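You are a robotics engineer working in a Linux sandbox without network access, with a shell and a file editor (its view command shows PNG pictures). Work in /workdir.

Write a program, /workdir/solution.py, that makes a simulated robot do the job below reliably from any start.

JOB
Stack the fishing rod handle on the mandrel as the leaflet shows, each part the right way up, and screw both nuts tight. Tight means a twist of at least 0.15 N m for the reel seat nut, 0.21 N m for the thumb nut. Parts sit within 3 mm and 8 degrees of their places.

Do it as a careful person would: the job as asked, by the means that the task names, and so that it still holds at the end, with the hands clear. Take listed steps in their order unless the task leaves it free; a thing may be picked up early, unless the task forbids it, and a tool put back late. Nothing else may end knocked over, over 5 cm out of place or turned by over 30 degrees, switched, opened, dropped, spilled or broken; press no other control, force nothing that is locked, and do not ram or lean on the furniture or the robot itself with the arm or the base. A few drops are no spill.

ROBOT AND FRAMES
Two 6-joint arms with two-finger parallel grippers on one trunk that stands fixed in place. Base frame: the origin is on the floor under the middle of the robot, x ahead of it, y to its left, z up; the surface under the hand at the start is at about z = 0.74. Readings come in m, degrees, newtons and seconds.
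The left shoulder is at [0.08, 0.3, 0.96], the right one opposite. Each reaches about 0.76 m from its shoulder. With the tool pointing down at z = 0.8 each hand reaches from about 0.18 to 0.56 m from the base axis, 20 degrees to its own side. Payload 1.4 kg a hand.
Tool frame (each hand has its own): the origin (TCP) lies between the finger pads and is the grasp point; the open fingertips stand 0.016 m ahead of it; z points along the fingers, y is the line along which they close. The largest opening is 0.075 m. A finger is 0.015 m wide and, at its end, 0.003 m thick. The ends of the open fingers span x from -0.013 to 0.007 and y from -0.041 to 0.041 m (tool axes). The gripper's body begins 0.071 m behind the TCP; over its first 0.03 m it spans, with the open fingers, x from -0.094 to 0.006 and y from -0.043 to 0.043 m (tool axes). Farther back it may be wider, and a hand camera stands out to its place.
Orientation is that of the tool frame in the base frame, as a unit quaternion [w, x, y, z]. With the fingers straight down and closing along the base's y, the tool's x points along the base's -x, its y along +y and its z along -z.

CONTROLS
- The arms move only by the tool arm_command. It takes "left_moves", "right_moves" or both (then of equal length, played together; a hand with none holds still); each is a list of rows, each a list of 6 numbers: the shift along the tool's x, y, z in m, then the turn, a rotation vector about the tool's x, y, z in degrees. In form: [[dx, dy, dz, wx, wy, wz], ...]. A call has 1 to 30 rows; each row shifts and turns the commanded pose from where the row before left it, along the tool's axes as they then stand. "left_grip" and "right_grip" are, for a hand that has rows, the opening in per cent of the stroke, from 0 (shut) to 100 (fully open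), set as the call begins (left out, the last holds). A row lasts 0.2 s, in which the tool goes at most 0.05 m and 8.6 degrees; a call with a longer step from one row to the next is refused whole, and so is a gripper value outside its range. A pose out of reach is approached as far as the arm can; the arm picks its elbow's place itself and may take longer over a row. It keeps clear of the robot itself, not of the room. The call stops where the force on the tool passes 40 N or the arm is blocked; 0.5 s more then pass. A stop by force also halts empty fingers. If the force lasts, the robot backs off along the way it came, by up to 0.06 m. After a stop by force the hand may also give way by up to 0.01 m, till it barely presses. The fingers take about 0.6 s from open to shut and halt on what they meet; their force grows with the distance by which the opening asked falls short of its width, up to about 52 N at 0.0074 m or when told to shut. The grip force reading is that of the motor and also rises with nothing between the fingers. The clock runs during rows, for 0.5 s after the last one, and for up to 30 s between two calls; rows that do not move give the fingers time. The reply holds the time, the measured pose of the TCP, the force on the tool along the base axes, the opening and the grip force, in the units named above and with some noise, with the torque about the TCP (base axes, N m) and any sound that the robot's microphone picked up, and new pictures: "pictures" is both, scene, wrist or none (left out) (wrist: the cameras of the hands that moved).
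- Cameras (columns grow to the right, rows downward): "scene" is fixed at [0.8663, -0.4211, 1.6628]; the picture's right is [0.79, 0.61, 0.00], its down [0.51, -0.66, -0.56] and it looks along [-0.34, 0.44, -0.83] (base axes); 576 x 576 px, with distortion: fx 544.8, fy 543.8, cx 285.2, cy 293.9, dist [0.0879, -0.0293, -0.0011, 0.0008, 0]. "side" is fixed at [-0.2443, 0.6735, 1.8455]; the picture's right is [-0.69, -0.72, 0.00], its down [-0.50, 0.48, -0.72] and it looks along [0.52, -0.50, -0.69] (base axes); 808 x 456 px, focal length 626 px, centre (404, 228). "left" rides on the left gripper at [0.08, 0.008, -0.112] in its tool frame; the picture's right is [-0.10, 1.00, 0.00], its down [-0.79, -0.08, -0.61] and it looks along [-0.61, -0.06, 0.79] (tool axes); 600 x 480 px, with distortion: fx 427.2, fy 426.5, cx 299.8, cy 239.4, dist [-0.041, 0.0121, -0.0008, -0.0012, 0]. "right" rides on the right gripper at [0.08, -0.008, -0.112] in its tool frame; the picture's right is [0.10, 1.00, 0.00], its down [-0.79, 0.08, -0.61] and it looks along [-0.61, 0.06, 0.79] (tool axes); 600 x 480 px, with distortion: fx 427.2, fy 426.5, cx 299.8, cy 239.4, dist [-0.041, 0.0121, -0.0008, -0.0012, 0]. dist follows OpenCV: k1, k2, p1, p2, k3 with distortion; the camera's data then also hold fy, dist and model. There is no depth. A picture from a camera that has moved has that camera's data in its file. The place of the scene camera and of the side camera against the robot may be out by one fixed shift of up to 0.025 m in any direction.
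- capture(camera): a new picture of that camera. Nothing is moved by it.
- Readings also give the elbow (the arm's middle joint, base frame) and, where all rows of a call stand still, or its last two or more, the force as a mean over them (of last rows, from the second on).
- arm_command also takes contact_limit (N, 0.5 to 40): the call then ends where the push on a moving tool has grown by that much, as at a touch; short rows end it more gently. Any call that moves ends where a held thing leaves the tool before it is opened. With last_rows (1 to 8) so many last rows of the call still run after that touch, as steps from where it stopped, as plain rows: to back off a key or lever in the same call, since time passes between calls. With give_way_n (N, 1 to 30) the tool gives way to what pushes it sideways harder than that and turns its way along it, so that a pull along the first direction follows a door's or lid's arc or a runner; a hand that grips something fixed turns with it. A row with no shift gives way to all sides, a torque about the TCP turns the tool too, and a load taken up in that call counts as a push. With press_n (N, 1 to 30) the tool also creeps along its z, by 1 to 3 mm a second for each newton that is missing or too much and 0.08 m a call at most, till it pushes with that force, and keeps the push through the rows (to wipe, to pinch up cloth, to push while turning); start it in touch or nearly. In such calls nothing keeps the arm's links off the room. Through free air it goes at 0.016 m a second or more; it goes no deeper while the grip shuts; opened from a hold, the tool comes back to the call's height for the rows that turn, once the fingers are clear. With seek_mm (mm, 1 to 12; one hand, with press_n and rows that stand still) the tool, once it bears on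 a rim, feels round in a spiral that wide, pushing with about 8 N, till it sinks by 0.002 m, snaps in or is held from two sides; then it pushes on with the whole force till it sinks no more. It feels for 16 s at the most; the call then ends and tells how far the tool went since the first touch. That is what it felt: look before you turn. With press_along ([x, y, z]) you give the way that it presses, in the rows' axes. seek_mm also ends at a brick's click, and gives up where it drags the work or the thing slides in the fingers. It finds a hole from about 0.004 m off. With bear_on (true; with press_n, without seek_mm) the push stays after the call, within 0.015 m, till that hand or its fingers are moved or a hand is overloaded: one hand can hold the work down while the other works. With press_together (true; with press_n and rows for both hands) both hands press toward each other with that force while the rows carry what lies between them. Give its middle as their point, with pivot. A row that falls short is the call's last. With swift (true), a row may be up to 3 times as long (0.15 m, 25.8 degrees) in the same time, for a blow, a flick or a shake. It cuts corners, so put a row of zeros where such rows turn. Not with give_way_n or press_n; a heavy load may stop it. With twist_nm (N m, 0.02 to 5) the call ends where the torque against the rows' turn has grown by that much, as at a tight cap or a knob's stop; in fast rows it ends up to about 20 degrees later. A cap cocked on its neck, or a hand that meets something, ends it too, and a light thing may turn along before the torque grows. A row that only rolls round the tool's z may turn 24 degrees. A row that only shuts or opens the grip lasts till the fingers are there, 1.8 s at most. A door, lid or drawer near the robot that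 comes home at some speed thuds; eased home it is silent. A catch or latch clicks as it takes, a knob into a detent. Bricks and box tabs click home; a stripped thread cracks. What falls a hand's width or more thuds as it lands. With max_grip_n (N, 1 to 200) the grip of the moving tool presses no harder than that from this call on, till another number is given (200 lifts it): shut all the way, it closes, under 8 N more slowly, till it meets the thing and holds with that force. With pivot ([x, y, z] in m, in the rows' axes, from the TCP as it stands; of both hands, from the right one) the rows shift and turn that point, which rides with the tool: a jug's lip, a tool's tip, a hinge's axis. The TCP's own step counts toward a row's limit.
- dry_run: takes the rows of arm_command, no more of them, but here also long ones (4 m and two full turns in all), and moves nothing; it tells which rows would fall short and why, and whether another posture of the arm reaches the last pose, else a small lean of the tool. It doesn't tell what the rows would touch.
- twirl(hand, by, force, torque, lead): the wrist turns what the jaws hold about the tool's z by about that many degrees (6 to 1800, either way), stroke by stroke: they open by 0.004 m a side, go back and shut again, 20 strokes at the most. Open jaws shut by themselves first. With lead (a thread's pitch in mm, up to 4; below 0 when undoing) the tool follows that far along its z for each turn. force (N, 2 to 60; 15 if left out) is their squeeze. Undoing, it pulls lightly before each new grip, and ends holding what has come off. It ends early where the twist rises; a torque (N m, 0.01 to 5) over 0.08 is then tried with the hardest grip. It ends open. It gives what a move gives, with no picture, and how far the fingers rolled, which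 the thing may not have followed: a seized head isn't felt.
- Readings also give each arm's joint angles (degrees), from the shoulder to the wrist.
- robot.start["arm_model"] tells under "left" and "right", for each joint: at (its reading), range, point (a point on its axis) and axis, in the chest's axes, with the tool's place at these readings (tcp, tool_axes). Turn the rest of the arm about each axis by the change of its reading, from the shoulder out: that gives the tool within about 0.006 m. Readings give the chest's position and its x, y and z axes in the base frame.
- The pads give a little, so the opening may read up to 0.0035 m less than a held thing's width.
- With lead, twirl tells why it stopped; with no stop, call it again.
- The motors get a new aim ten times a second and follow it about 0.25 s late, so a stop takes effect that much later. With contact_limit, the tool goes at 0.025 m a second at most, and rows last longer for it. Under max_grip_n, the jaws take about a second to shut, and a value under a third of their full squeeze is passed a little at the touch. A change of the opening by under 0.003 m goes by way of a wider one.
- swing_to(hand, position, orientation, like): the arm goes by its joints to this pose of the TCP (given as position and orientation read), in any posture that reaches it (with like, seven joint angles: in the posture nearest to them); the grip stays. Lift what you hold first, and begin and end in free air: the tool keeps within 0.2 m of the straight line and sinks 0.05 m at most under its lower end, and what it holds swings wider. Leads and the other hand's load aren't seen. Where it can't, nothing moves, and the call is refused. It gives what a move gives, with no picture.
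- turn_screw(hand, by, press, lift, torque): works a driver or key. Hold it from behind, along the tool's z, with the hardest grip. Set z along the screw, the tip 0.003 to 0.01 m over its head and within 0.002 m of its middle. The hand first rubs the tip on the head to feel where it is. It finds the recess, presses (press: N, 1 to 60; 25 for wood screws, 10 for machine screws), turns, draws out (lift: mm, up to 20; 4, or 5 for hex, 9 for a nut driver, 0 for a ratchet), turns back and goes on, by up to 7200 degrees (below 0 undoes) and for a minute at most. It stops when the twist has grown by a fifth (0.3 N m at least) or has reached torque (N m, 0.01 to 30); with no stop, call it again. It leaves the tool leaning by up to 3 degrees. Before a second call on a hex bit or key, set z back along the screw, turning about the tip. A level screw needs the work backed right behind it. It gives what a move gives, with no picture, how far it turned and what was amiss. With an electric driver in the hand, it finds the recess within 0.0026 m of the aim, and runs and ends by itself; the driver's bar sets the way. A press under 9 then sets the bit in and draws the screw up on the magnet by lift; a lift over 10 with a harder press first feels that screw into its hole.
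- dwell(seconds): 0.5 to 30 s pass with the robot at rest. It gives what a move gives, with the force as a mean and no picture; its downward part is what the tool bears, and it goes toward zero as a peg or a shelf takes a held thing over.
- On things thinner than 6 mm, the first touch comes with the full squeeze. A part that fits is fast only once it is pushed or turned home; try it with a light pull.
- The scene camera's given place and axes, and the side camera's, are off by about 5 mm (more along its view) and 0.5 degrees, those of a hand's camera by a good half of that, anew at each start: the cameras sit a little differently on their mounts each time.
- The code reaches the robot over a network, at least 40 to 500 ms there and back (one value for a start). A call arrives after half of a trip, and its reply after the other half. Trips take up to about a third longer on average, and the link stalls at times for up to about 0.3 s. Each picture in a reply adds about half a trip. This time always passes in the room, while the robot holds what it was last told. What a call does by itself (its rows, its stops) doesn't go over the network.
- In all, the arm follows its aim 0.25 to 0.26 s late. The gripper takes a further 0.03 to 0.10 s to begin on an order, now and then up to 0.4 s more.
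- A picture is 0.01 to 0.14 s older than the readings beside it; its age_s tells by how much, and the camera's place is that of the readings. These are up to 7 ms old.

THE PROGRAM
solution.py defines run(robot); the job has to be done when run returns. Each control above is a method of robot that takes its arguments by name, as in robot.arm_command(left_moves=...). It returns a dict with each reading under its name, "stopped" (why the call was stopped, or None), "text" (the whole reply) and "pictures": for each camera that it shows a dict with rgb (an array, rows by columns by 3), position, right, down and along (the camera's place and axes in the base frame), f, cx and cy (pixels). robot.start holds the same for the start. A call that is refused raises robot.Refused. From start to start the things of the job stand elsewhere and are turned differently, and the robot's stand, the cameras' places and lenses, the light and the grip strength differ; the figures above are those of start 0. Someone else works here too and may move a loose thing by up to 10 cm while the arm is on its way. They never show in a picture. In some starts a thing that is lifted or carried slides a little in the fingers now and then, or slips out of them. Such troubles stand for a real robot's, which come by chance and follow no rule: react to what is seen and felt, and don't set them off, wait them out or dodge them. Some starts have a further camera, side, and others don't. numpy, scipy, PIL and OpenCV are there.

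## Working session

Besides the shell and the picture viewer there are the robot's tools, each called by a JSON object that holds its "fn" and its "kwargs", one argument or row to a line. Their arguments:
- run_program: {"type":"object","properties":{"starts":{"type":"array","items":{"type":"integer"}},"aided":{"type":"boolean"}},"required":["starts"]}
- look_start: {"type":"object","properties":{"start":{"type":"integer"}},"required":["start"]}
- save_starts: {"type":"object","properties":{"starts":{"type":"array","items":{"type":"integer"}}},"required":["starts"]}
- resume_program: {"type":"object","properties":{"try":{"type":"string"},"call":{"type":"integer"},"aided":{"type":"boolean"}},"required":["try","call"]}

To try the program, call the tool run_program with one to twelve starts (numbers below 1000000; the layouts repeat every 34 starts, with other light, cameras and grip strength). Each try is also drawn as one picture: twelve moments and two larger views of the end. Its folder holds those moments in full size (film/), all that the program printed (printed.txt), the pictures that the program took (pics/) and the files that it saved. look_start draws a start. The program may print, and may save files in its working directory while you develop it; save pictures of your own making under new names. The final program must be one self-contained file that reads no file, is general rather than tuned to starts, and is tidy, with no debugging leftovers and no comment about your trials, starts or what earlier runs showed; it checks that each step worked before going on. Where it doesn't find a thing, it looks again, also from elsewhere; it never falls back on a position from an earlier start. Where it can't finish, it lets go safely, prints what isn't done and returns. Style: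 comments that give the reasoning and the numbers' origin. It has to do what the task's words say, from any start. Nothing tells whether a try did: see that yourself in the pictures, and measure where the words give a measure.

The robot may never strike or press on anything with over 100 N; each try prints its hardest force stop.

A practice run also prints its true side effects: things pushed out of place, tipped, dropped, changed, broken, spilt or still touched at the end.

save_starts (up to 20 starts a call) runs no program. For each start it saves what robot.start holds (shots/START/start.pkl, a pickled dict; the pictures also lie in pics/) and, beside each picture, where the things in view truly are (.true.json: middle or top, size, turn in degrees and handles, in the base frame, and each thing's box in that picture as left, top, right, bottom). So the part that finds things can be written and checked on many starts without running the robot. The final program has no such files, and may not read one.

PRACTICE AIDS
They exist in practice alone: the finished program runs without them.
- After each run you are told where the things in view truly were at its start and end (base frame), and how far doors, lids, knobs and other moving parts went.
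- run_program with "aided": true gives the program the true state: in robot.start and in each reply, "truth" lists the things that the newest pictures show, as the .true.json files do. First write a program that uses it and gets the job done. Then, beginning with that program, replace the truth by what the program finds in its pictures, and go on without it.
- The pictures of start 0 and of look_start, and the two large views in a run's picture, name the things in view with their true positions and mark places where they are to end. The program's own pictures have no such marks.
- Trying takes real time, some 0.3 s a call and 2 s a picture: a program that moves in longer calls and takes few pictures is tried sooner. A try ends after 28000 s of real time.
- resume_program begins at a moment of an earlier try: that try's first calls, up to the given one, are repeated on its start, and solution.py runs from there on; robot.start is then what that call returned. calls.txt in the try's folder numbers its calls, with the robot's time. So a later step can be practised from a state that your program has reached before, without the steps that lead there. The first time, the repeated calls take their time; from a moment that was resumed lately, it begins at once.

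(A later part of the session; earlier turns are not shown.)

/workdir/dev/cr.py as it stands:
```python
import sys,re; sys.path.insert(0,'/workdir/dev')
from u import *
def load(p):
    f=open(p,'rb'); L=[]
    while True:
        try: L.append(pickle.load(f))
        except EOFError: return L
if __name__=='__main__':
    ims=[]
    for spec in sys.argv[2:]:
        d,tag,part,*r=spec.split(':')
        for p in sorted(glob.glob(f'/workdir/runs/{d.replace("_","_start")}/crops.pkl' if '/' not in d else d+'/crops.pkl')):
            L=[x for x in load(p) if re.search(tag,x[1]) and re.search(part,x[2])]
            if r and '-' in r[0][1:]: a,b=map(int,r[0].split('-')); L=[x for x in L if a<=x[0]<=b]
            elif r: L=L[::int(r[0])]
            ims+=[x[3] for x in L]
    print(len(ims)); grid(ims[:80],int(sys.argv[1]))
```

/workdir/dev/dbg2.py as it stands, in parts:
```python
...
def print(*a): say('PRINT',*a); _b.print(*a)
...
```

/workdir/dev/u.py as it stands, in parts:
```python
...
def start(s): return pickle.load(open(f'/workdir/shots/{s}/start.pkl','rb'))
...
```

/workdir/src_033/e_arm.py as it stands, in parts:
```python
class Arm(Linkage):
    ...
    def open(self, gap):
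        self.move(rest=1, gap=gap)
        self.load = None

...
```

```bash
cd /workdir && cat src/c_view.py src/d_kin.py src/e_arm.py; cat dev/dbg2.py dev/build.sh
```

```text
# ------------------------------------------------------------------ seeing

class View:
    """One picture of a hand camera, with the readings that go with it."""

    def __init__(self, arm, picture, other=None, screens=()):
        self.arm, self.reading, self.screens = arm, arm.reading, screens
        self.hands = [(hand, hand.reading) for hand in (arm, other) if hand]
        self.focal = np.array([picture["f"], picture.get("fy", picture["f"])])
        self.centre = np.array([picture["cx"], picture["cy"]])
        self.lens = np.array(picture.get("dist", np.zeros(5)), float)
        given = pose(picture["position"])
        axes = np.array([picture["right"], picture["down"], picture["along"]]).T
        given[:3, :3] = Rotation.from_matrix(axes).as_matrix()
        self.in_tool = inverse(self.reading.pose) @ given
        self.nudge = np.zeros(3)
        matrix = np.diag([*self.focal, 1.0])
        matrix[:2, 2] = self.centre
        rgb = np.asarray(picture["rgb"], np.float32)
        maps = cv2.initUndistortRectifyMap(matrix, self.lens, None, matrix, rgb.shape[1::-1], cv2.CV_32FC1)
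        rgb = cv2.remap(rgb, *maps, cv2.INTER_LINEAR, borderMode=cv2.BORDER_REPLICATE)
        self.rgb = cv2.GaussianBlur(rgb, (0, 0), 0.7)
        # Gradients relative to the local brightness: black parts get edges too.
        level = cv2.GaussianBlur(rgb.mean(2), (0, 0), 4)[..., None] + 30
        self.slopes = [cv2.Sobel(self.rgb, cv2.CV_32F, 1 - k, k, scale=1 / 8) / level for k in (0, 1)]

    def tool(self):
        return self.arm.true_pose(self.reading)

    def camera(self):
        mount = self.arm.errors[6:12]
        return moved(self.tool() @ moved(self.in_tool, mount[:3], mount[3:]), self.nudge)

    def pixels(self, points):
        """Pixels of points given in the camera's frame."""
        return points[..., :2] / np.maximum(points[..., 2:], 0.01) * self.focal + self.centre

    def contains(self, pixels, margin=3):
        return ((pixels > margin) & (pixels < np.array(self.rgb.shape[1::-1]) - 1 - margin)).all(-1)

    def shows(self, points):
        """Which points (base frame) are in the picture and not behind a hand or a known part."""
        camera = self.camera()
        shown = self.contains(self.pixels(apply(inverse(camera), points)))
        for arm, reading in self.hands:
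            nudge, margin = (self.nudge, 0.7 * MM) if arm is self.arm else (0.0, 1.5 * MM)
            into = inverse(moved(arm.true_pose(reading), nudge))
            shown &= ~hand_model(round(reading.gap / MM)).hides(apply(into, points), apply(into, camera[:3, 3]), margin)
        for shape, foot in self.screens:
            shown &= ~shape.hides(points - foot, camera[:3, 3] - foot)
        return shown

    def sample(self, image, pixels):
        return cv2.remap(image, pixels.astype(np.float32), None, cv2.INTER_LINEAR)

    def colours(self, points):
        """Log brightness and the log ratios red to green and green to blue at points (base frame)."""
        pixels = self.pixels(apply(inverse(self.camera()), points))
        red, green, blue = cv2.split(np.log(self.sample(self.rgb, pixels.reshape(len(points), -1, 2)) + 10))
        return np.dstack([(red + green + blue) / 3, red - green, green - blue]).reshape(points.shape)

    def normals(self, points, tangents):
        along = unit(tangents[..., :2] - points[..., :2] / points[..., 2:] * tangents[..., 2:])
        return np.stack([-along[..., 1], along[..., 0]], -1)

    def edges(self, pixels, normals):
        """Colour contrast across the normals, less where the edge runs another way."""
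        gx, gy = (self.sample(slope, pixels) for slope in self.slopes)
        normals = normals.astype(np.float32)
        across = ((gx * normals[..., :1] + gy * normals[..., 1:]) ** 2).sum(-1)
        return np.sqrt(across) * (across / ((gx ** 2 + gy ** 2).sum(-1) + 1e-9)) ** 2


FAINT = 0.02


def clarity(contrast):
    """0 to 1: a faint true edge counts nearly as much as a glint."""
    return contrast ** 2 / (contrast ** 2 + FAINT ** 2)


def seen_outline(view, shape, frame, spacing=MM):
    """The outline's points and tangents in the camera's frame, and the share of it that shows."""
    camera = view.camera()
    points, tangents = shape.outline(apply(inverse(frame), camera[:3, 3]), spacing)
    shown = np.ones(len(points), bool) if isinstance(shape, Fingers) else view.shows(apply(frame, points))
    into = inverse(camera) @ frame
    return apply(into, points[shown]), tangents[shown] @ into[:3, :3].T, shown.mean()


def shift_scores(view, shape, frame, shifts, spacing=2 * MM):
    """How much of the outline lies on edges for each shift of the frame, and the share that shows."""
    points, tangents, share = seen_outline(view, shape, frame, spacing)
    if not len(points):
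        return np.zeros(len(shifts)), 0.0
    points = (points + (shifts @ view.camera()[:3, :3])[:, None]).astype(np.float32)
    return clarity(view.edges(view.pixels(points), view.normals(points, tangents))).mean(1), share


def lattice(*spans):
    """All sums of the given (direction, reach, step) ranges."""
    shifts = np.zeros((1, 3))
    for direction, reach, step in spans:
        count = int(round(reach / step))
        line = np.arange(-count, count + 1)[:, None] * step * np.asarray(direction)
        shifts = (shifts[:, None] + line).reshape(-1, 3)
    return shifts


@dataclass
class Fit:
    frame: np.ndarray
    covariance: np.ndarray
    score: float  # the share of the outline that has an edge near it
    exactness: float  # the share that has it within about half a pixel


def fit(views, shape, frame, spread, reaches=(4, 3, 2, 2, 2)):
    """Pulls the outline onto the nearest edges; spread is the prior of shift and turn."""
    start, spread = frame, np.maximum(spread, 1e-7)
    for reach in reaches:
        matrix = np.diag(spread ** -2.0)
        vector = matrix @ np.concatenate(difference(start, frame))
        marks = []
        for view in views:
            points, tangents, _ = seen_outline(view, shape, frame)
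            if len(points) < 8:
                continue
            camera = view.camera()
            pixels, normals = view.pixels(points), view.normals(points, tangents)
            steps = np.arange(-reach - 0.5, reach + 0.6, 0.5)
            contrast = view.edges(pixels[:, None] + steps[:, None] * normals[:, None], normals[:, None])
            score = clarity(contrast[:, len(steps) // 2])
            contrast = cv2.GaussianBlur(contrast, (3, 1), 0)
            left, middle, right = contrast[:, :-2], contrast[:, 1:-1], contrast[:, 2:]
            merit = np.sqrt(middle) * (middle >= left) * (middle >= right) * np.exp(-(steps[1:-1] / reach) ** 2)
            best = np.arange(len(points)), merit.argmax(1)
            bend = 2 * middle[best] - left[best] - right[best]
            miss = steps[1:-1][best[1]] + 0.25 * (right[best] - left[best]) / np.maximum(bend, 1e-9)
            weight = (merit[best] > 0) * clarity(middle[best]) / (1 + (miss / (0.4 * reach)) ** 2)
            marks += zip(score, weight * np.exp(-miss ** 2))
            slope = np.c_[normals, -(normals * points[:, :2]).sum(1) / points[:, 2]]
            slope = (slope * view.focal[0] / points[:, 2:]) @ camera[:3, :3].T
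            slope = np.c_[slope, np.cross(apply(camera, points) - frame[:3, 3], slope)]
            matrix += slope.T @ (slope * weight[:, None])
            vector += slope.T @ (weight * miss)
        step = np.linalg.solve(matrix, vector)
        frame = moved(frame, step[:3], step[3:])
    return Fit(frame, np.linalg.inv(matrix), *np.mean(marks or [(0, 0)], axis=0))


# -------------------------------------------------------------------- arms

@dataclass(eq=False)
class Reading:
    pose: np.ndarray
    joints: np.ndarray
    gap: float
    force: np.ndarray
    torque: np.ndarray


class Linkage:
    """An arm's joints, and the errors between what is read and what is true."""

    JOINTS = [0, 1, 3, 4, 5, 6]  # the third of the seven readings is a dummy
    STIFFNESS = np.array([300, 400, 250, 14, 14, 14])  # N m per radian, from load against lag

    def __init__(self, start, side):
        model = start["arm_model"][side]
        chest = pose(start["chest position"])
        chest[:3, :3] = np.array(start["chest axes"]).T
        self.side = side
        self.rest = np.radians(model["at"])[self.JOINTS]
        self.limits = np.radians(model["range"])[self.JOINTS]
        self.points = apply(chest, np.array(model["point"])[self.JOINTS])
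        self.axes = unit(np.array(model["axis"])[self.JOINTS] @ chest[:3, :3].T)
        self.rest_pose = chest @ pose(model["tcp"], turn_of(np.array(model["tool_axes"]).T))
        self.set_errors(np.zeros(15))
        self.read(start)

    def set_errors(self, errors):
        """Six joint zeros, the camera mount's shift and turn, the TCP's shift at the start."""
        self.errors, self.known = errors, {}
        self.base = pose(self.rest_pose[:3, 3] + errors[12:] - self.chain(self.rest + errors[:6])[0][:3, 3])

    def read(self, reply):
        def value(name):
            return np.array(reply[f"{self.side}_{name}"], float)
        turn = Rotation.from_quat(np.roll(value("orientation"), -1)).as_rotvec()
        self.reading = Reading(pose(value("position"), turn), np.radians(value("joint angles"))[self.JOINTS],
                               float(value("finger_gap")), value("contact_force"), value("torque"))

    def chain(self, joints):
        """The tool's pose and each joint's point and axis."""
        frame, points, axes = np.eye(4), [], []
        for point, axis, angle in zip(self.points, self.axes, joints - self.rest):
            points.append(apply(frame, point))
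            axes.append(frame[:3, :3] @ axis)
            link = pose(turn=axis * angle)
            link[:3, 3] = point - link[:3, :3] @ point
            frame = frame @ link
        return frame @ self.rest_pose, np.array(points), np.array(axes)

    def solve(self, goal):
        """Joint angles for a pose, and whether they meet it."""
        joints = self.rest.copy()
        for _ in range(40):
            frame, points, axes = self.chain(joints)
            shift, turn = difference(goal, frame)
            miss = np.r_[shift, 0.2 * turn]  # a radian weighs as 0.2 m, the hand's length
            if np.linalg.norm(miss) < 0.05 * MM:
                return joints, True
            slope = np.r_[np.cross(axes, frame[:3, 3] - points).T, 0.2 * axes.T]
            step = np.linalg.solve(slope.T @ slope + 1e-4 * np.eye(6), slope.T @ miss)
            joints = np.clip(joints + step * min(1, 0.4 / abs(step).max()), *self.limits.T)
        return joints, False

    def true_pose(self, reading=None):
        reading = reading or self.reading
        if reading not in self.known:
            change = self.chain(reading.joints + self.errors[:6])[0] @ inverse(self.chain(reading.joints)[0])
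            self.known[reading] = self.base @ change @ reading.pose
        return self.known[reading]

    def as_read(self, goal):
        """The reading at which the tool truly stands at the goal."""
        goal = inverse(self.base) @ goal
        joints = self.solve(goal)[0]
        return self.chain(joints - self.errors[:6])[0] @ inverse(self.chain(joints)[0]) @ goal

    def pushing(self, frame, force, torque=(0, 0, 0)):
        """The aim with which the tool, held at frame, exerts just this force and torque."""
        at, points, axes = self.chain(self.solve(frame)[0])
        slope = np.r_[np.cross(axes, at[:3, 3] - points).T, axes.T]
        give = slope @ (slope.T @ np.r_[force, torque] / self.STIFFNESS)
        return moved(frame, give[:3], give[3:])

    def bearing(self, position):
        away = np.asarray(position) - self.points[0]
        return np.degrees(np.arctan2(away[1], away[0]))


class Arm(Linkage):
    """Moves one arm through poses given in the true base frame."""

    WIDEST = 75 * MM

    def __init__(self, robot, side):
        super().__init__(robot.start, side)
        self.robot = robot
        self.sign = 1 if side == "left" else -1
        self.aim = self.reading.pose  # the commanded pose, which the robot doesn't report
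        self.other = None
        self.mount = np.zeros(6)
        self.load = None  # the part in the fingers
        self.grip = None  # and its pose in the tool frame
        self.origin = None  # and where it was picked up

    def rows_to(self, goal, step, turn_step):
        """Rows along the straight line from the present aim to a goal as read."""
        rows = []
        for frame in between(self.aim, goal, step, turn_step):
            change = inverse(self.aim) @ frame
            # The robot rounds each row; rounding here too keeps the aim from drifting.
            row = np.r_[change[:3, 3].round(4), np.degrees(turn_of(change)).round(1)]
            self.aim = self.aim @ pose(row[:3], np.radians(row[3:]))
            rows.append(row.tolist())
        return rows

    def move(self, *goals, step=45 * MM, turn_step=8.0, rest=0, gap=None, **options):
        """Goes through the goals and rests for some rows; returns why it stopped short, or None."""
        rows = [row for goal in goals for row in self.rows_to(self.as_read(goal), step, turn_step)]
        rows += [[0.0] * 6] * rest
        if gap is not None:
            options[f"{self.side}_grip"] = float(np.clip(100 * gap / self.WIDEST, 0, 100))
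        for first in range(0, len(rows), 30):
            options[f"{self.side}_moves"] = rows[first:first + 30]
            reply = self.robot.arm_command(**options)
            self.read(reply)
            self.other.read(reply)
            if reply["stopped"] or "out of reach" in reply["text"]:
                self.correct(1.0)
                return reply["stopped"] or "out of reach"
        return None

    def correct(self, share=0.7):
        """Counts a share of the present miss into the aim, so that the next move makes up for it."""
        shift, turn = difference(self.reading.pose, self.aim)
        self.aim = moved(self.aim, share * shift, share * turn)

    def settle(self, goal, tolerance):
        """Works against sag and friction till the tool is at the goal; returns the miss that is left."""
        for attempt in range(4):
            if attempt:
                self.correct()
            self.move(goal, step=12 * MM, turn_step=4.0)
            miss = np.linalg.norm(difference(goal, self.true_pose())[0])
            if miss < tolerance:
                break
        return miss

    def close(self, squeeze):
        self.move(rest=1, gap=0.0, max_grip_n=float(squeeze))

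    def open(self, gap):
        self.move(rest=1, gap=gap)
        self.load = None

    def holds(self, part):
        """Whether the gap fits the part; the pads give by up to 3.5 mm."""
        return 2 * part.shape.corners[:, 0].min() - 3.5 * MM < self.reading.gap < 2 * part.shape.radius + 3 * MM

    def check_load(self):
        if self.load and not self.holds(self.load):
            self.load = None
            raise Trouble("it left the fingers")

    def held(self):
        return self.true_pose() @ self.grip

    def carrying(self, foot, yaw, pitch=0.0):
        """The tool's pose that holds the load upright at foot; pitch raises the fingers about it."""
        return leaning(foot, yaw, -pitch) @ inverse(self.grip)

    def mirrored(self, x, y, z, yaw, tilt):
        """A pose given for the left arm, on this arm's side."""
        return tool_pose([x, y * self.sign, z], yaw * self.sign, tilt)

    def reaches(self, *frames):
        """Whether each pose is in reach, 2 degrees or more inside all joint limits."""
        for frame in frames:
            joints, met = self.solve(inverse(self.base) @ frame)
            room = (joints - self.errors[:6] - self.limits.T) * [[1], [-1]]
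            # The elbow is straight at 14 degrees; near that the arm falls far behind its aim.
            if not met or room.min() < np.radians(2) or joints[2] < np.radians(35):
                return False
            # The camera stands out towards the robot, and has to miss its plinth and the shoulder.
            camera = apply(frame, hand_model(0).pieces[-1])
            if (camera[:, ::2] < PLINTH).all(1).any() or np.hypot(*(camera - self.points[0]).T[:2]).min() < 70 * MM:
                return False
        return True

    def cloud(self):
        """Points on the hand, and round the wrist and forearm, which are about 80 mm thick."""
        elbow, wrist, hand = self.chain(self.reading.joints)[1][2:5]
        line = np.r_[np.linspace(elbow, wrist, 10), np.linspace(wrist, hand, 3)]
        around = (line[:, None] + 40 * MM * np.r_[np.eye(3), -np.eye(3)]).reshape(-1, 3)
        return np.r_[apply(self.true_pose(), hand_model(round(self.reading.gap / MM)).cloud()), around]


import pickle as _pickle, time as _time, builtins as _b, os as _os
np.set_printoptions(precision=1,suppress=True,linewidth=200)
_f=open('out.txt','w'); _S=[None]; _k=open('keep.pkl','wb'); _c=open('crops.pkl','wb'); _part=['']
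def say(*a):
    if a[0]=='==': _part[0]=a[1]
    _b.print(*a,file=_f,flush=True)
def print(*a): say('PRINT',*a); _b.print(*a)
def keep(bench,tag,data):
    if tag=='survey': data=([a.errors for a in bench.arms],[(p.name,f) for p,f in bench.places.items()],[(s.part.name,s.view.arm.side,s.above,s.frame()[:3,3]-bench.places[s.part],sight_axes(s.view,bench.places[s.part]+s.above*UP)) for s in data])
    _pickle.dump((tag,_S[0].n,_part[0],data),_k); _k.flush()
def true_now(name): return [(t['centre'],t['yaw'],t['tilt']) for t in _S[0].truth if t['name']==name]
def show(view,text,*items,size=160):
    U=[view.pixels(seen_outline(view,sh,f.frame,1.5*MM)[0]) for sh,f in items]
    sh,f=items[0]; h=min(sh.height,.03); q=apply(inverse(view.camera()),apply(f.frame,[0,0,h/2-.004*(len(items)-1)])); c=view.pixels(q); half=view.focal[0]*.026/max(q[2],.05)
    k=size/2/half; A=np.array([[-k,0,size/2+k*c[0]],[0,-k,size/2+k*c[1]]])
    im=np.clip(cv2.warpAffine(view.rgb,A,(size,size),flags=cv2.INTER_CUBIC)*1.25,0,255).astype(np.uint8)
    for u,col in zip(U,[(255,0,255),(0,255,255)]):
        for p in u@A[:,:2].T+A[:,2]:
            if abs(p).max()<5000: cv2.circle(im,(int(p[0]*16),int(p[1]*16)),6,col,-1,cv2.LINE_AA,4)
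    cv2.putText(im,f'{_S[0].n} {text} '+' '.join(f'{f.score*100:.0f}' for _,f in items),(2,11),0,0.38,(0,0,0),2,cv2.LINE_AA)
    cv2.putText(im,f'{_S[0].n} {text} '+' '.join(f'{f.score*100:.0f}' for _,f in items),(2,11),0,0.38,(255,255,0),1,cv2.LINE_AA)
    _pickle.dump((_S[0].n,text,_part[0],im),_c); _c.flush()
class _Spy:
    def __init__(s,r): s.r=r; s.start=r.start; s.Refused=r.Refused; s.n=0; s.t0=_time.time(); s.f=open('log.pkl','wb'); s.truth=[]; s.note('start',{},r.start)
    def note(s,name,kw,rep):
        if rep.get('pictures'): s.truth=rep.get('truth',[])
        if _os.environ.get('NOLOG'): return
        q=dict(rep); q['pictures']={c:{**p,'rgb':cv2.imencode('.png',np.asarray(p['rgb']))[1]} for c,p in rep.get('pictures',{}).items()}
        _pickle.dump((name,kw,q),s.f); s.f.flush()
    def __getattr__(s,name):
        def call(**kw):
            rep=getattr(s.r,name)(**kw); s.n+=1; s.note(name,kw,rep)
            o=f'  #{s.n} {name[:3]} t{rep.get("time_s",0):.0f}/{_time.time()-s.t0:.0f}'
            for k in('left','right'):
                if k+'_moves' in kw and k+'_position' in rep: o+=f" {k[0].upper()}{len(kw[k+'_moves'])} {np.array(rep[k+'_position'])*1e3} F{np.array(rep[k+'_contact_force'])} Tz{rep[k+'_torque'][2]} g{rep[k+'_finger_gap']*1e3:.1f}/{rep[k+'_finger_force']:.0f}"
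            extra=[l for l in rep['text'].split('\n') if not l.startswith(('time_s','left_','right_','chest','left joints','right joints','pictures','truth','taken','stops so far'))]
            say(o,*rep.get('pictures',{}),*extra)
            return rep
        return call
def spy(r): _S[0]=_Spy(r); return _S[0]
cd /workdir
if [ "$1" = final ]; then cat src/[a-z]_*.py | grep -v '#DEV$' > solution.py; else cat src/[a-z]_*.py dev/dbg2.py $1 > solution.py; fi
```

```bash
cd /workdir && ls runs | tr '\n' ' '; du -sh runs; df -h . | tail -1; ls dev; cat dev/rp.py; cat dev/sl.py; cat dev/x_flip.py
```

```text
003_start5 004_start0 005_start0 006_start0 006_start3 006_start4 006_start8 007_start0 007_start8 008_start0 009_start8 010_start8 011_start8 012_start8 013_start0 014_start0 014_start3 014_start4 014_start8 015_start1 015_start10 015_start11 015_start12 015_start2 015_start4 015_start5 015_start6 015_start7 015_start9 016_start8 017_start1 017_start10 017_start2 017_start4 017_start5 017_start6 017_start7 017_start9 018_start4 019_start4 020_start11 020_start15 020_start19 020_start20 020_start3 020_start4 021_start20 021_start7 022_start13 022_start14 022_start16 022_start17 022_start18 022_start21 022_start22 022_start23 022_start24 022_start25 023_start13 023_start23 024_start13 024_start18 024_start23 025_start18 025_start23 025_start25 026_start23 026_start25 027_start13 027_start18 028_start13 028_start14 028_start18 028_start23 029_start13 029_start14 029_start18 029_start23 030_start13 030_start18 030_start23 031_start18 031_start23 031_start25 032_start18 032_start23 032_start25 033_start26 033_start27 033_start28 033_start29 033_start30 033_start31 033_start32 033_start33 033_start34 033_start35 033_start36 033_start37 034_start26 034_start27 034_start29 034_start31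 7.0G	runs
/dev/vda        252G  8.8G   73G  11% /
M.pkl
ba.py
ba2.py
ba3.py
build.sh
c15_1.pkl
c15_10.pkl
c15_11.pkl
c15_12.pkl
c15_2.pkl
c15_4.pkl
c15_5.pkl
c15_6.pkl
c15_7.pkl
c15_9.pkl
cal0.pkl
cal1.py
cal2.py
cal3.pkl
cal3.py
cal4.pkl
cal8.pkl
cal_.py
cals.py
cone.py
core.py
cr.py
dbg.py
dbg2.py
det.py
dr.py
e1.py
e2.py
e3.py
e4.py
e5.py
e6.py
e7.py
e8.py
e9.py
ed.py
fake.py
fitfingers.py
flip.py
g.py
gr.py
held.py
held2.py
kin.py
lib0.py
ly.py
mkcal.py
nuts.py
rp.py
sl.py
sv.py
tipcal.py
tq.py
u.py
x_cone.py
x_cone2.py
x_dry.py
x_flip.py
x_lay.py
x_rec.py
x_ring.py
"""views of a logged run"""
import sys,re; sys.path.insert(0,'/workdir/dev')
from u import *
from cr import load
for _f in sorted(glob.glob('/workdir/src/[a-z]_*.py')): exec(compile(open(_f).read(),_f,'exec'))
def say(*a): pass
def show(*a,**k): pass
def keep(*a): pass
exec(open('/workdir/dev/core.py').read().split('def load6')[0].split('\n',3)[3])
class Run:
    def __init__(s,name):
        s.d='/workdir/runs/'+name.replace('_','_start'); s.L=load(s.d+'/log.pkl'); s.K=load(s.d+'/keep.pkl'); s.start=s.L[0][2]
        s.b=Bench(s); E,P,_=[k[3] for k in s.K if k[0]=='survey'][0]
        for a,e in zip(s.b.arms,E): a.set_errors(e)
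        s.b.places={MANDREL:dict(P)['mandrel']}; s.P=P
        s.events=[]; n=0; part=''
        for l in open(s.d+'/out.txt'):
            if l.startswith('  #'): n=int(l.split()[0][1:])
            elif l.startswith('=='): part=l[3:].strip()
            else: s.events.append((l.split()[0],n,part,l.strip()))
    def view(s,n,screens=()):
        m=n
        while 'left_position' not in s.L[m][2]: m-=1
        for a in s.b.arms: a.read(s.L[m][2])
        c,p=list(s.L[n][2]['pictures'].items())[0]; p=dict(p); p['rgb']=cv2.imdecode(p['rgb'],1); a=s.b.arms[c=='right']
        return View(a,p,a.other,screens)
import sys,glob,re
for p in sorted(glob.glob(f'/workdir/runs/{sys.argv[1]}/out.txt')):
    print(p.split('/')[-2]); line=''
    for l in open(p):
        w=l.split()
        if l.startswith('=='):
            if line: print(line[:230])
            line=' '+''.join(x[:4] for x in w[1:])[-8:].ljust(8)
        elif l.startswith('plan'): line+=f' {w[1][0]}{w[4]}'+(f'<{w[5]},{w[3]}>' if len(w)>6 and w[5] not in('0','-0') else '')
        elif l.startswith('inspect'): line+=' I'+w[2][1:]
        elif l.startswith('measure'): line+=' M'
        elif l.startswith('slide'): line+=f' {float(w[2]):.0f}'+('*'*int(w[4]))+(f'/{float(w[3]):.0f}' if float(w[2])>float(w[3])-7 else '')
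        elif l.startswith('PRINT'): line+=' !'+l.split(':')[-1].strip()[:25]
        elif l.startswith('home'): line+=' H'+re.search(r'[\d.]+ \[',l)[0][1:-2]+' '+l.split(']')[0].split()[-1]
    print(line[:230])

def named(n): return [p for p in PARTS if n in p.name][0]
def toss(bench,part,rng):
    tried=[]
    for _ in range(3):
        try:
            if part not in bench.places: bench.search(part)
            tried.append(plan_pick(bench,part,tried)); arm=tried[-1].arm; pick(bench,part,tried[-1])
            for _ in range(600):
                s=np.array([rng.uniform(.36,.50),arm.sign*rng.uniform(-.05,.22),.87])
                T=tool_pose(s,arm.bearing(s)+arm.sign*rng.uniform(90,115),-rng.uniform(80,95))
                if arm.reaches(T,moved(T,.03*UP)) and bench.obstacles().crowding(T,part.opening,15*MM,arm)==0 and min(np.linalg.norm((s-q)[:2])-.04*(p is MANDREL) for p,q in bench.places.items())>.06: break
            else: say('R no spot'); set_down(bench,arm,arm.origin); return
            bench.make_room(arm,s); bench.travel(arm,moved(T,.03*UP)); arm.move(T,step=15*MM); arm.open(part.opening); arm.move(moved(T,.03*UP))
            return arm
        except Trouble as t:
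            say('R',t)
            for arm in bench.arms:
                if arm.load: set_down(bench,arm,arm.origin)
ZZ=[FLANGE_Z]
def stack(bench,arm):
    part=arm.load; top=bench.on_axis(TIP_Z); yaw=arm.bearing(top)
    bench.travel(arm,arm.carrying(top+20*MM*UP,yaw)); bench.go_and_wait(arm.other,watch_pose(bench,arm,yaw))
    slip_over(bench,arm,TIP,top,yaw,TIP_Z-(11 if part.thread else 20)*MM); let_go(arm,part); bench.places[part]=bench.on_axis(ZZ[0]); ZZ[0]+=part.shape.height
def run(robot):
    robot=spy(robot); bench=Bench(robot); bench.survey(); rng=np.random.RandomState(SEED+int(abs(robot.start['left_position'][0])*1e4+robot.start['right_position'][2]*1e4))
    for n in('butt','foregrip','check','hood','thumb'):
        part=named(n); say('==',part.name)
        try: toss(bench,part,rng); fit_part(bench,part)
        except Trouble as t: print(t)
SEED=1
```

```bash
cd /workdir && python3 dev/sl.py '033_*' | cut -c1-220 | head -70
```

```text
033_start26
 buttcap  l52 M 2* 12 44 175 261/262 H.78 0.
 burlring l52 M 1* 12 46 183 241/244 H.73 0.
 corkring l52 M 8 13 51 202 231/231 H.79 0.6
 burlring l52 M 6 12 45 175 204/206 H.8 1.6
 corkring l52 M 6 13 48 188/193 190*/193 H.81 0.5
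 burlring l40 M 6 12 43 162/168 162*/168 H.84 0.6
 trimring r52 M 2* 11 45 152/155 H.74 0.7
 reelseat r52 M 7 14 54 144/147 H.89 0.4
 woodinse l52 M 6 13 48/49 M 6 11 41 71/73 H.84 1.7
 slidhood r52 M 6 13 46/49 M 6 12 33/35 H.77 1.5
 cushring r52 !it left the fingers H.4 1.7 H.61 1.6 !it isn't on the rod
 cushring I.75 r49 M 8 16 48/49 M 6 11 17/19 H.83 2.
 lseatnut r52 M 8 15 48/49 M 6/9 H.71 1.2
 tapefore l52 M 6 14 54/59 59/59 H.84 -0.4
 windchec r52 M 4 8 12 26/29 H.78 1.6
 clamwash r52 M 7 13/16 H.69 1.2
 thumnut  r49 M 7/11 H.8 1.2 !PRINT All parts are stack
033_start27
 I.33 I.32 I.28 I.51 I.3 I.81
 buttcap  l52 M 7 14 56 221 261/262 H.83 0.8
 burlring l52 M 6 10 39 156 243/244 H.75 0.8
 corkring l52 M 2* 10 40 158 228/231 H.87 0.8
 burlring l52 M 7 13 51 204/206 H.86 0.9
 corkring l52 M 2* 12 48 190/193 H.86 0.8
 burlring l52 M 7 14 58 166/168 H.83 1.
 trimring r52 M 2* 11 43 154/155 H.74 -0.
 reelseat r52 M 6 12 42 142/147 142*/147 H.89 0.
 woodinse l52 M 7 14 47/49 M 6 12 44 71/73 H.85 1.
 slidhood r52 M 6 12 47/49 M 6 12 34/35 H.77 1.4
 cushring r52 M 6 13 48/49 M 7 15/19 21/19 H.75 1.8
 lseatnut r52 M 6 11 41 46/49 M 4/9 6*/9 H.73 0.5
 tapefore l52 M 2* 10 36 57/59 H.88 -0.5
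 windchec r52 M 8 15 29/29 H.78 0.3
 clamwash r52 M 6 12/16 14/16 H.71 0.1
 thumnut  r49 !it left the fingers H.07 -0.7 H.4 2.4 !it isn't on the rod
 thumnut  I.68 l49 !it isn't where it was
 thumnut  I.7 l49 M 8/11 H.38 -2.8 H.25 -2.3 !it isn't on the rod
 thumnut  I.33 I.56 r40<28,-18> !the force on the tool pas
 thumnut  r40<28,-18> !it isn't where it was
 thumnut  I.61 l49<56,-66> !it isn't where it was
 thumnut  I.32 I.56 l55<-95,36> !it isn't where it was
 thumnut  I.59 l49<56,-72> !it isn't where it was
 thumnut  I.38 I.3 I.43 I.57 l49<28,42> !out of reach
 thumnut  l49<28,42> !out of reach !thumb nut.
033_start28
 buttcap  l52 !it isn't where it was
 buttcap  I.74 l52 M 1* 12 44 176 262/262 H.78 0.2
 burlring l52 M 6 13 51 203 241/244 H.77 0.8
 corkring l52 M 4 9 36 141 231/231 H.86 0.2
 burlring l52 M 7 13 51 204/206 H.82 0.7
 corkring l52 M 7 15 54 189/193 189*/193 H.84 0.5
 burlring l40 !it left the fingers H.43 -0.4 H.29 0.5 !it isn't on the rod
 burlring I.8 l49 M 8 14 48 163/168 163*/168 H.84 0.9
 trimring r52 M 7 10* 46 151/155 151*/155 H.73 1.
 reelseat r52 M 2* 14 48 144/147 H.9 0.6
 woodinse l52 M 6 11 42 45*/49 M 8 15 55 71/73 H.83 1.7
 slidhood r52 M 8 14 47/49 M 4* !it left the fingers H.83 1.6
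 cushring r52 M 6 12 48/49 M 7 15/19 18/19 H.7 1.8
 lseatnut r52 M 8 15 50/49 M 7/9 H.75 0.7
 tapefore l52 M 2* 10 37 56/59 H.85 -0.
 windchec r52 M 7 14 28/29 H.78 0.9
 clamwash r52 M 6 11/16 15/16 H.61 0.8
 thumnut  l49 M 1* 8/11 H.83 0.7 !PRINT All parts are stack
033_start29
 I.53 I.6 I.79
 buttcap  l52 M 2* 14 54 216 261/262 H.82 -0.6
 burlring l52 M 6 12 44 176 241/244 H.81 0.3
 corkring l52 M 6 12 45 173 227/231 227*/231 H.81 0.2
 burlring l52 M 7 14 51 202/206 204/206 H.81 0.4
```

```bash
cd /workdir && ls runs/033_start27 runs/033_start27/film | head -40; ls runs/033_start27/pics | head -5; python3 -c "
import cv2
a=cv2.imread('runs/033_start27/pics/000_scene.png'); print(a.shape); cv2.imwrite('/tmp/a.png',cv2.resize(a,None,fx=1.8,fy=1.8,interpolation=cv2.INTER_CUBIC))"
```

```text
runs/033_start27:
calls.txt
crops.pkl
film
film.png
keep.pkl
log.pkl
out.txt
pics
printed.txt
solution.py

runs/033_start27/film:
00_0s.png
01_77s.png
02_163s.png
03_261s.png
04_402s.png
05_616s.png
06_944s.png
07_1182s.png
08_1507s.png
09_1898s.png
10_2508s.png
11_2928s.png
000_left.json
000_left.png
000_right.json
000_right.png
000_scene.json
(576, 576, 3)
```

View /tmp/a.png

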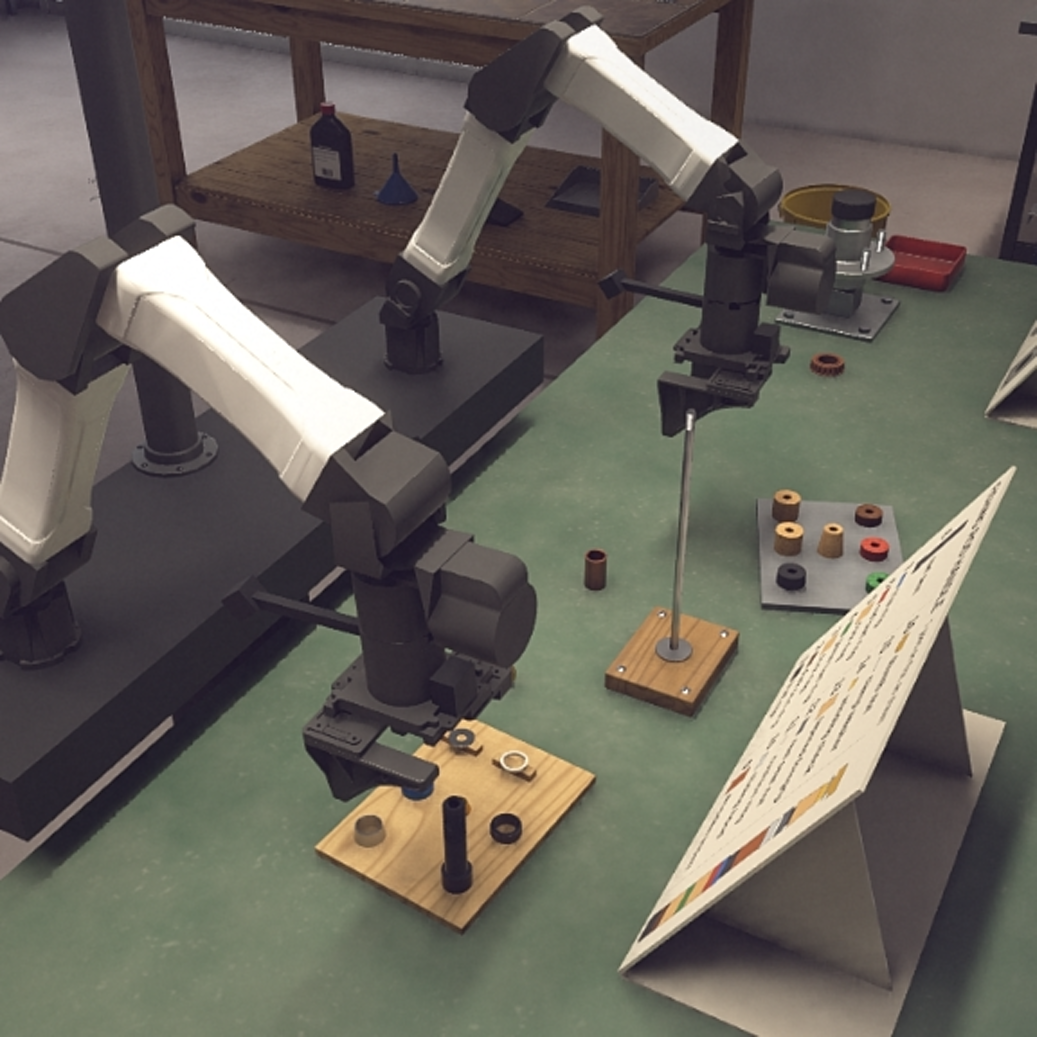

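```bash
cd /workdir && for r in 034_start31 034_start26; do echo $r; grep -E '^(==|inspect|PRINT|plan|R )' runs/$r/out.txt | cut -c1-200; done
```

```text
034_start31
== butt cap
plan left -1 0 52 0 0.0
== butt cap
inspect 3 0.57 [302.1 264.8 754.4] [ 9.9 -1.3 -0.9] 739.2 [([0.304, 0.265, 0.754], -100.0, 93)]
plan left -8 0 -10 95 0.0
PRINT butt cap: it is upside down
== butt cap
plan left -8 0 10 -85 4.0
== butt cap
inspect 3 0.62 [348.4  66.7 755.2] [-8.6 -5.1 -0.9] 739.9 [([0.349, 0.067, 0.754], 117.0, 93)]
plan left -146 -108 -10 95 0.0
PRINT butt cap: it is upside down
== butt cap
plan right 34 -18 0 85 0.03
PRINT butt cap: it is the other way round
== butt cap
plan left -146 -108 -10 95 0.0
== tapered foregrip
plan left -19 -24 40 0 1.26
R it isn't where it was
inspect 3 0.79 [402.3 288.5 763.8] [-0.1 -0.  10. ] 748.7 [([0.402, 0.289, 0.764], -113.0, 0)]
plan left -2 0 52 0 0.01
== tapered foregrip
inspect 2 0.4 [529.1 106.7 755.7] [ 4.   9.1 -0.8] 743.4 [([0.353, 0.091, 0.755], -50.0, 0)]
inspect 3 0.82 [351.4  90.  756. ] [-0.1  0.  10. ] 740.9 [([0.353, 0.091, 0.755], -50.0, 0)]
plan left -36 0 49 0 0.01
== winding check
plan right 8 -6 52 0 0.21
== winding check
inspect 3 0.74 [500.1 -66.9 742.6] [-0.  0. 10.] 738.0 [([0.501, -0.069, 0.744], -150.0, 0)]
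plan right 28 0 49 0 0.07
== sliding hood
plan right 26 18 52 0 0.01
R no spot
== sliding hood
plan right 20 12 52 0 0.01
== thumb nut
plan right 39 0 49 0 0.0
== thumb nut
inspect 3 0.75 [391.3 -72.9 746. ] [ 0. -0. 10.] 739.0 [([0.393, -0.075, 0.747], 110.0, 0)]
plan right 34 0 49 0 0.07
034_start26
== butt cap
plan left -9 0 52 0 0.0
== butt cap
inspect 2 0.42 [703.5  70.6 752.8] [5.6 1.3 8.2] 739.1 [([0.37, 0.152, 0.749], 8.0, 180)]
inspect 3 0.71 [368.9 150.6 746.6] [-0.   0.1 10. ] 737.5 [([0.37, 0.152, 0.749], 8.0, 180)]
plan left -26 0 49 0 0.0
PRINT butt cap: it is the other way round
== butt cap
plan left -38 -12 55 -180 15.82
== butt cap
inspect 3 0.69 [402.6 385.5 745.5] [-0. -0. 10.] 736.5 [([0.403, 0.386, 0.749], 165.0, 180)]
plan left 14 0 49 0 0.0
PRINT butt cap: it is the other way round
== butt cap
plan left 2 -12 55 -180 15.82
== butt cap
inspect 3 0.59 [383.6 270.7 754. ] [ 4.4  8.9 -0.8] 738.8 [([0.384, 0.272, 0.754], -17.0, 93)]
inspect 3 0.6 [382.9 270.2 754.4] [ 4.7  8.8 -1. ] 739.1 [([0.384, 0.272, 0.754], -17.0, 93)]
inspect 3 0.26 [418.4 232.  757.3] [ 8.6 -0.8  5.1] 742.3 [([0.384, 0.272, 0.754], -17.0, 93)]
inspect 3 0.38 [454.4 303.7 745.4] [ 0. -0. 10.] 736.4 [([0.384, 0.272, 0.754], -17.0, 93)]
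plan left 59 66 0 96 0.0
== tapered foregrip
plan left -6 -6 40 0 1.22
== tapered foregrip
inspect 2 0.42 [514.2 104.8 768.6] [ 0.  -7.6  6.5] 748.6 [([0.432, 0.062, 0.751], -28.0, 97)]
inspect 3 0.77 [431.1  60.9 752.6] [-4.  -9.1 -0.9] 740.5 [([0.432, 0.062, 0.751], -28.0, 97)]
plan left -115 -84 46 95 18.47
PRINT tapered foregrip: the fingers don't get down round it
== tapered foregrip
inspect 3 0.75 [430.   59.9 753.1] [-4.1 -9.1 -0.9] 741.0 [([0.432, 0.062, 0.751], -28.0, 97)]
plan left -115 -84 49 95 19.39
PRINT tapered foregrip: the fingers don't get down round it
== tapered foregrip
inspect 3 0.74 [431.   59.3 752.1] [-3.8 -9.2 -1.1] 740.3 [([0.432, 0.062, 0.751], -28.0, 97)]
plan left -109 -78 49 96 19.05
PRINT tapered foregrip: the fingers don't get down round it
== tapered foregrip
inspect 3 0.77 [430.1  60.7 753.4] [-4.  -9.1 -1. ] 741.5 [([0.432, 0.062, 0.751], -28.0, 97)]
plan left -115 -84 46 96 19.6
PRINT tapered foregrip: the fingers didn't close on it
== tapered foregrip
inspect 3 0.79 [435.8  50.5 753. ] [-2.2 -9.7 -1.1] 741.1 [([0.437, 0.053, 0.751], -17.0, 97)]
PRINT tapered foregrip: there is no free way within reach
== tapered foregrip
PRINT tapered foregrip: there is no free way within reach
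PRINT ten attempts failed
== winding check
plan right 17 6 49 0 0.0
== winding check
inspect 3 0.42 [ 540.8 -272.8  750.6] [ 7.5  6.6 -1.2] 741.7 [([0.399, -0.091, 0.744], 106.0, 0)]
inspect 3 0.73 [396.9 -89.6 744. ] [-0. -0. 10.] 739.5 [([0.399, -0.091, 0.744], 106.0, 0)]
plan right 32 0 49 0 0.07
PRINT winding check: it left the fingers
== winding check
inspect 3 0.43 [ 549.5 -125.6  747.8] [6.8 0.1 7.3] 738.0 [([0.5, 0.06, 0.786], 142.0, 0)]
inspect 2 0.47 [491.6  45.1 757. ] [4.5 3.1 8.4] 748.0 [([0.5, 0.06, 0.786], 142.0, 0)]
inspect 3 0.36 [ 487.2 -147.5  765.1] [ 2.9 -9.6  0.3] 755.4 [([0.5, 0.06, 0.786], 142.0, 0)]
inspect 3 0.62 [ 407.7 -218.9  755.8] [8.2 0.3 5.7] 745.4 [([0.5, 0.06, 0.786], 142.0, 0)]
plan right 1 -12 40 55 0.21
PRINT winding check: it isn't where it was
== winding check
inspect 3 0.46 [431.7  41.2 754.7] [-2.1 -9.6 -1.8] 746.2 [([0.5, 0.06, 0.786], 142.0, 0)]
inspect 3 0.56 [ 409.9 -217.7  753. ] [8.5 0.3 5.2] 742.6 [([0.5, 0.06, 0.786], 142.0, 0)]
inspect 3 0.38 [ 489.5 -150.3  762.6] [0.4 5.6 8.3] 753.6 [([0.5, 0.06, 0.786], 142.0, 0)]
inspect 3 0.61 [ 410.9 -229.1  752.3] [8.3 0.4 5.5] 741.9 [([0.5, 0.06, 0.786], 142.0, 0)]
plan right 12 0 46 56 0.59
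PRINT winding check: it isn't where it was
== winding check
inspect 3 0.58 [ 408.3 -230.9  756.2] [8.5 0.3 5.2] 745.7 [([0.5, 0.06, 0.786], 142.0, 0)]
inspect 3 0.32 [ 492.6 -145.   767.2] [1.1 8.4 5.4] 756.7 [([0.5, 0.06, 0.786], 142.0, 0)]
inspect 3 0.38 [434.   39.5 753.1] [-2.7 -9.6 -0.2] 743.7 [([0.5, 0.06, 0.786], 142.0, 0)]
inspect 3 0.63 [ 405.2 -214.   758.9] [8.2 0.2 5.7] 748.5 [([0.5, 0.06, 0.786], 142.0, 0)]
plan right -4 -18 10 55 0.29
PRINT winding check: it isn't where it was
== winding check
inspect 3 0.42 [433.3  41.2 755. ] [-0.5 -9.9 -1.1] 746.0 [([0.5, 0.06, 0.786], 142.0, 0)]
inspect 3 0.32 [ 492.6 -145.2  767. ] [1.4 8.5 5.1] 756.5 [([0.5, 0.06, 0.786], 142.0, 0)]
inspect 3 0.62 [ 408.2 -219.8  755.9] [8.3 0.3 5.6] 745.5 [([0.5, 0.06, 0.786], 142.0, 0)]
plan right 1 -12 49 56 0.17
PRINT winding check: it isn't where it was
== winding check
inspect 3 0.56 [ 412.8 -231.8  749.5] [8.5 0.4 5.2] 739.0 [([0.5, 0.06, 0.786], 142.0, 0)]
inspect 3 0.48 [432.4  40.9 754.2] [-2.1 -9.6 -1.7] 745.6 [([0.5, 0.06, 0.786], 142.0, 0)]
inspect 3 0.56 [ 409.6 -222.1  754. ] [8.3 0.3 5.6] 743.6 [([0.5, 0.06, 0.786], 142.0, 0)]
inspect 3 0.5 [ 402.2 -177.5  763.3] [8.3 0.3 5.6] 752.9 [([0.5, 0.06, 0.786], 142.0, 0)]
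plan right 1 -12 46 56 0.45
PRINT winding check: it isn't where it was
PRINT ten attempts failed
== sliding hood
plan right 2 0 52 0 0.01
R it left the fingers
inspect 3 0.77 [ 447.8 -283.6  755. ] [-0.  0. 10.] 748.5 [([0.45, -0.285, 0.755], -98.0, 0)]
plan right -10 -12 52 0 0.01
R it left the fingers
inspect 3 0.05 [ 642.3 -264.5  761.8] [ 0. -0. 10.] 755.3 [([0.468, -0.288, 0.755], -100.0, 0)]
inspect 3 0.73 [ 466.3 -286.6  754.3] [-0. -0. 10.] 747.7 [([0.468, -0.288, 0.755], -100.0, 0)]
plan right 14 12 52 0 0.01
== sliding hood
inspect 2 0.33 [673.9  40.4 757.4] [8.4 2.3 4.8] 742.7 [([0.395, -0.054, 0.752], -156.0, 98)]
inspect 3 0.56 [ 492.7 -155.1  753.9] [  0.   0. -10.] 747.4 [([0.395, -0.054, 0.752], -156.0, 98)]
inspect 3 0.31 [ 490.1 -306.   749. ] [ 5.3 -0.2  8.5] 736.6 [([0.395, -0.054, 0.752], -156.0, 98)]
inspect 3 0.31 [ 685.2 -105.4  758. ] [4.7 1.7 8.6] 745.7 [([0.395, -0.054, 0.752], -156.0, 98)]
inspect 3 0.5 [ 503.2 -126.3  738. ] [-0.3 10.  -0.9] 725.4 [([0.395, -0.054, 0.752], -156.0, 98)]
inspect 2 0.35 [664.3  26.3 760.6] [4.8 1.1 8.7] 748.4 [([0.395, -0.054, 0.752], -156.0, 98)]
inspect 3 0.51 [432.4  45.1 753.3] [-0. -0. 10.] 746.8 [([0.395, -0.054, 0.752], -156.0, 98)]
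inspect 3 0.51 [ 493.6 -149.7  755.5] [-3.1 -4.7  8.3] 742.7 [([0.395, -0.054, 0.752], -156.0, 98)]
inspect 3 0.5 [ 435.  -156.   751.8] [ -0.  -0. -10.] 745.3 [([0.395, -0.054, 0.752], -156.0, 98)]
inspect 3 0.45 [ 524.2 -255.8  762.4] [6.2 0.1 7.9] 749.1 [([0.395, -0.054, 0.752], -156.0, 98)]
inspect 3 0.5 [432.7  45.1 752.4] [-2.1 -9.7 -1. ] 740.0 [([0.395, -0.054, 0.752], -156.0, 98)]
inspect 3 0.57 [393.1 -52.  751.4] [ -0.2 -10.   -0.7] 738.7 [([0.395, -0.054, 0.752], -156.0, 98)]
plan left -94 -48 0 94 0.0
== thumb nut
plan right 28 0 49 0 0.01
== thumb nut
inspect 3 0.68 [ 385.9 -134.9  754.8] [ 2.8 -9.6 -0.6] 739.5 [([0.388, -0.136, 0.755], -162.0, 90)]
plan right -74 -102 0 93 0.39
```

```bash
cd /workdir && for r in runs/022_* runs/033_* runs/020_* runs/017_*; do echo "$r $(grep -E '^(PRINT|inspect)' $r/out.txt | grep -v 'All parts' | grep -A2 -E 'left the f|where it was' | grep -v "on the rod" | head -4 | sed -e 's/PRINT //; s/it left the fingers/DROP/; s/it isn.t where it was/MOVED/; s/inspect //; s/\[\]//' | tr -s ' ' | cut -c1-70 | tr '\n' ';')"; done | cut -c6-260; python3 - <<'E'
import pickle,glob,numpy as np
np.set_printoptions(precision=2,suppress=True)
for p in sorted(glob.glob('shots/*/start.pkl'))[:40:2]:
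    s=pickle.load(open(p,'rb')); c=s['pictures']['scene']; print(p.split('/')[1],np.array(c['position']),np.array(c['along']),round(c['f']),np.asarray(c['rgb']).shape[:2],'side' in s['pictures'])
E
```

```text
022_start13 green burl ring: MOVED;tapered foregrip: the fingers didn't close on it;tapered foregrip: it stands elsewhere than planned;winding check: DROP;
022_start14 sliding hood: DROP;sliding hood: out of reach;sliding hood: out of reach;
022_start16 red burl ring: DROP;red burl ring: it stands elsewhere than planned;
022_start17 wooden insert: DROP;
022_start18 winding check: DROP;
022_start21 
022_start22 
022_start23 winding check: MOVED;winding check: MOVED;Stopped: no winding check stands upright in sight. Not done: winding c;
022_start24 
022_start25 butt cap: MOVED;sliding hood: DROP;sliding hood: DROP;sliding hood: MOVED;
033_start26 cushion ring: DROP;2 0.75 [448.2 -13.9 744.4] [ 0. -0. 10.] 742.3 ;
033_start27 thumb nut: DROP;2 0.68 [414.4 1. 743.6] [ 0. -0. 10.] 736.6 ;thumb nut: MOVED;2 0.7 [412.4 0.2 746.3] [-0. -0. 10.] 739.2 ;
033_start28 butt cap: MOVED;3 0.74 [596. 252.7 756.4] [ 0.1 0. 10. ] 747.3 ;red burl ring: DROP;3 0.8 [506.1 175.4 748.9] [ 0. 0. 10.] 742.5 ;
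033_start29 reel seat nut: MOVED;1 0.47 [ 712.6 -370.7 756.2] [ 1.9 9.7 -1.7] 743.3 ;3 0.64 [ 495.2 -145.5 752.9] [ 0. -0. 10.] 747.3 ;--;
033_start30 dark burl ring: DROP;1 0.62 [459.2 146.7 763.2] [ 0.2 -5.3 8.5] 750.4 ;--;wooden insert: MOVED;
033_start31 wooden insert: MOVED;3 0.8 [344.2 179.9 758.1] [ 0. 0.1 10. ] 739.0 ;sliding hood: DROP;reel seat nut: DROP;
033_start32 green burl ring: DROP;3 0.62 [458.4 199.7 752.8] [-2.4 -5. 8.3] 739.8 ;
033_start33 
033_start34 wooden insert: DROP;1 0.7 [472. 65.4 773.9] [-0. -0. 10.] 754.9 ;winding check: DROP;3 0.77 [ 473.4 -199.9 753.7] [-0. 0. 10.] 749.2 ;
033_start35 winding check: DROP;2 0.7 [466.6 -35.2 746.5] [-0. -0. 10.] 742.0 ;winding check: DROP;
033_start36 cushion ring: DROP;2 0.73 [438.7 -4.9 744.9] [ 0. -0. 10.] 742.9 ;--;tapered foregrip: DROP;
033_start37 cushion ring: DROP;winding check: DROP;
020_start11 Stopped: DROP. Not done: sliding hood, cushion ring, reel seat nut, ta;
020_start15 
020_start19 thumb nut: DROP;
020_start20 red burl ring: MOVED;
020_start3 cork ring: MOVED;reel seat nut: DROP;
020_start4 sliding hood: MOVED;
017_start1 red burl ring: DROP;red burl ring: DROP;red burl ring: it stands elsewhere than planned;cushion ring: DROP;
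017_start10 
017_start2 
017_start4 
017_start5 dark burl ring: MOVED;cork ring: it doesn't go on;cork ring: DROP;cork ring: it stands elsewhere than planned;
017_start6 
017_start7 winding check: DROP;Stopped: no winding check stands upright in sight. Not done: winding c;
017_start9 
0 [ 0.87 -0.42  1.66] [-0.34  0.44 -0.83] 545 (576, 576) True
10 [0.76 0.59 1.57] [-0.3  -0.55 -0.78] 595 (576, 576) True
12 [0.55 0.87 1.5 ] [-0.08 -0.78 -0.62] 638 (576, 576) True
14 [0.85 0.66 1.54] [-0.4  -0.61 -0.68] 602 (576, 576) True
16 [0.72 0.5  1.66] [-0.26 -0.47 -0.84] 579 (576, 576) True
18 [ 0.84 -1.02  1.65] [-0.36  0.72 -0.6 ] 770 (576, 576) True
2 [ 0.86 -0.6   1.42] [-0.43  0.67 -0.61] 535 (576, 576) True
21 [0.21 1.1  1.67] [ 0.15 -0.79 -0.59] 770 (576, 576) True
23 [-0.3  -0.76  1.57] [ 0.6   0.62 -0.5 ] 770 (576, 576) True
25 [-0.29  0.6   1.84] [ 0.52 -0.46 -0.72] 766 (576, 576) True
27 [ 0.86 -0.92  1.61] [-0.4   0.73 -0.56] 763 (576, 576) True
29 [ 0.86 -0.58  1.53] [-0.46  0.53 -0.71] 531 (576, 576) True
30 [-0.46  0.53  1.67] [ 0.7  -0.41 -0.58] 770 (576, 576) True
32 [ 0.84 -0.52  1.65] [-0.41  0.42 -0.81] 532 (576, 576) True
4 [ 0.81 -0.43  1.61] [-0.44  0.43 -0.79] 556 (576, 576) True
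6 [ 0.86 -0.42  1.65] [-0.41  0.42 -0.81] 533 (576, 576) True
8 [ 0.82 -0.55  1.59] [-0.32  0.57 -0.76] 521 (576, 576) True
```

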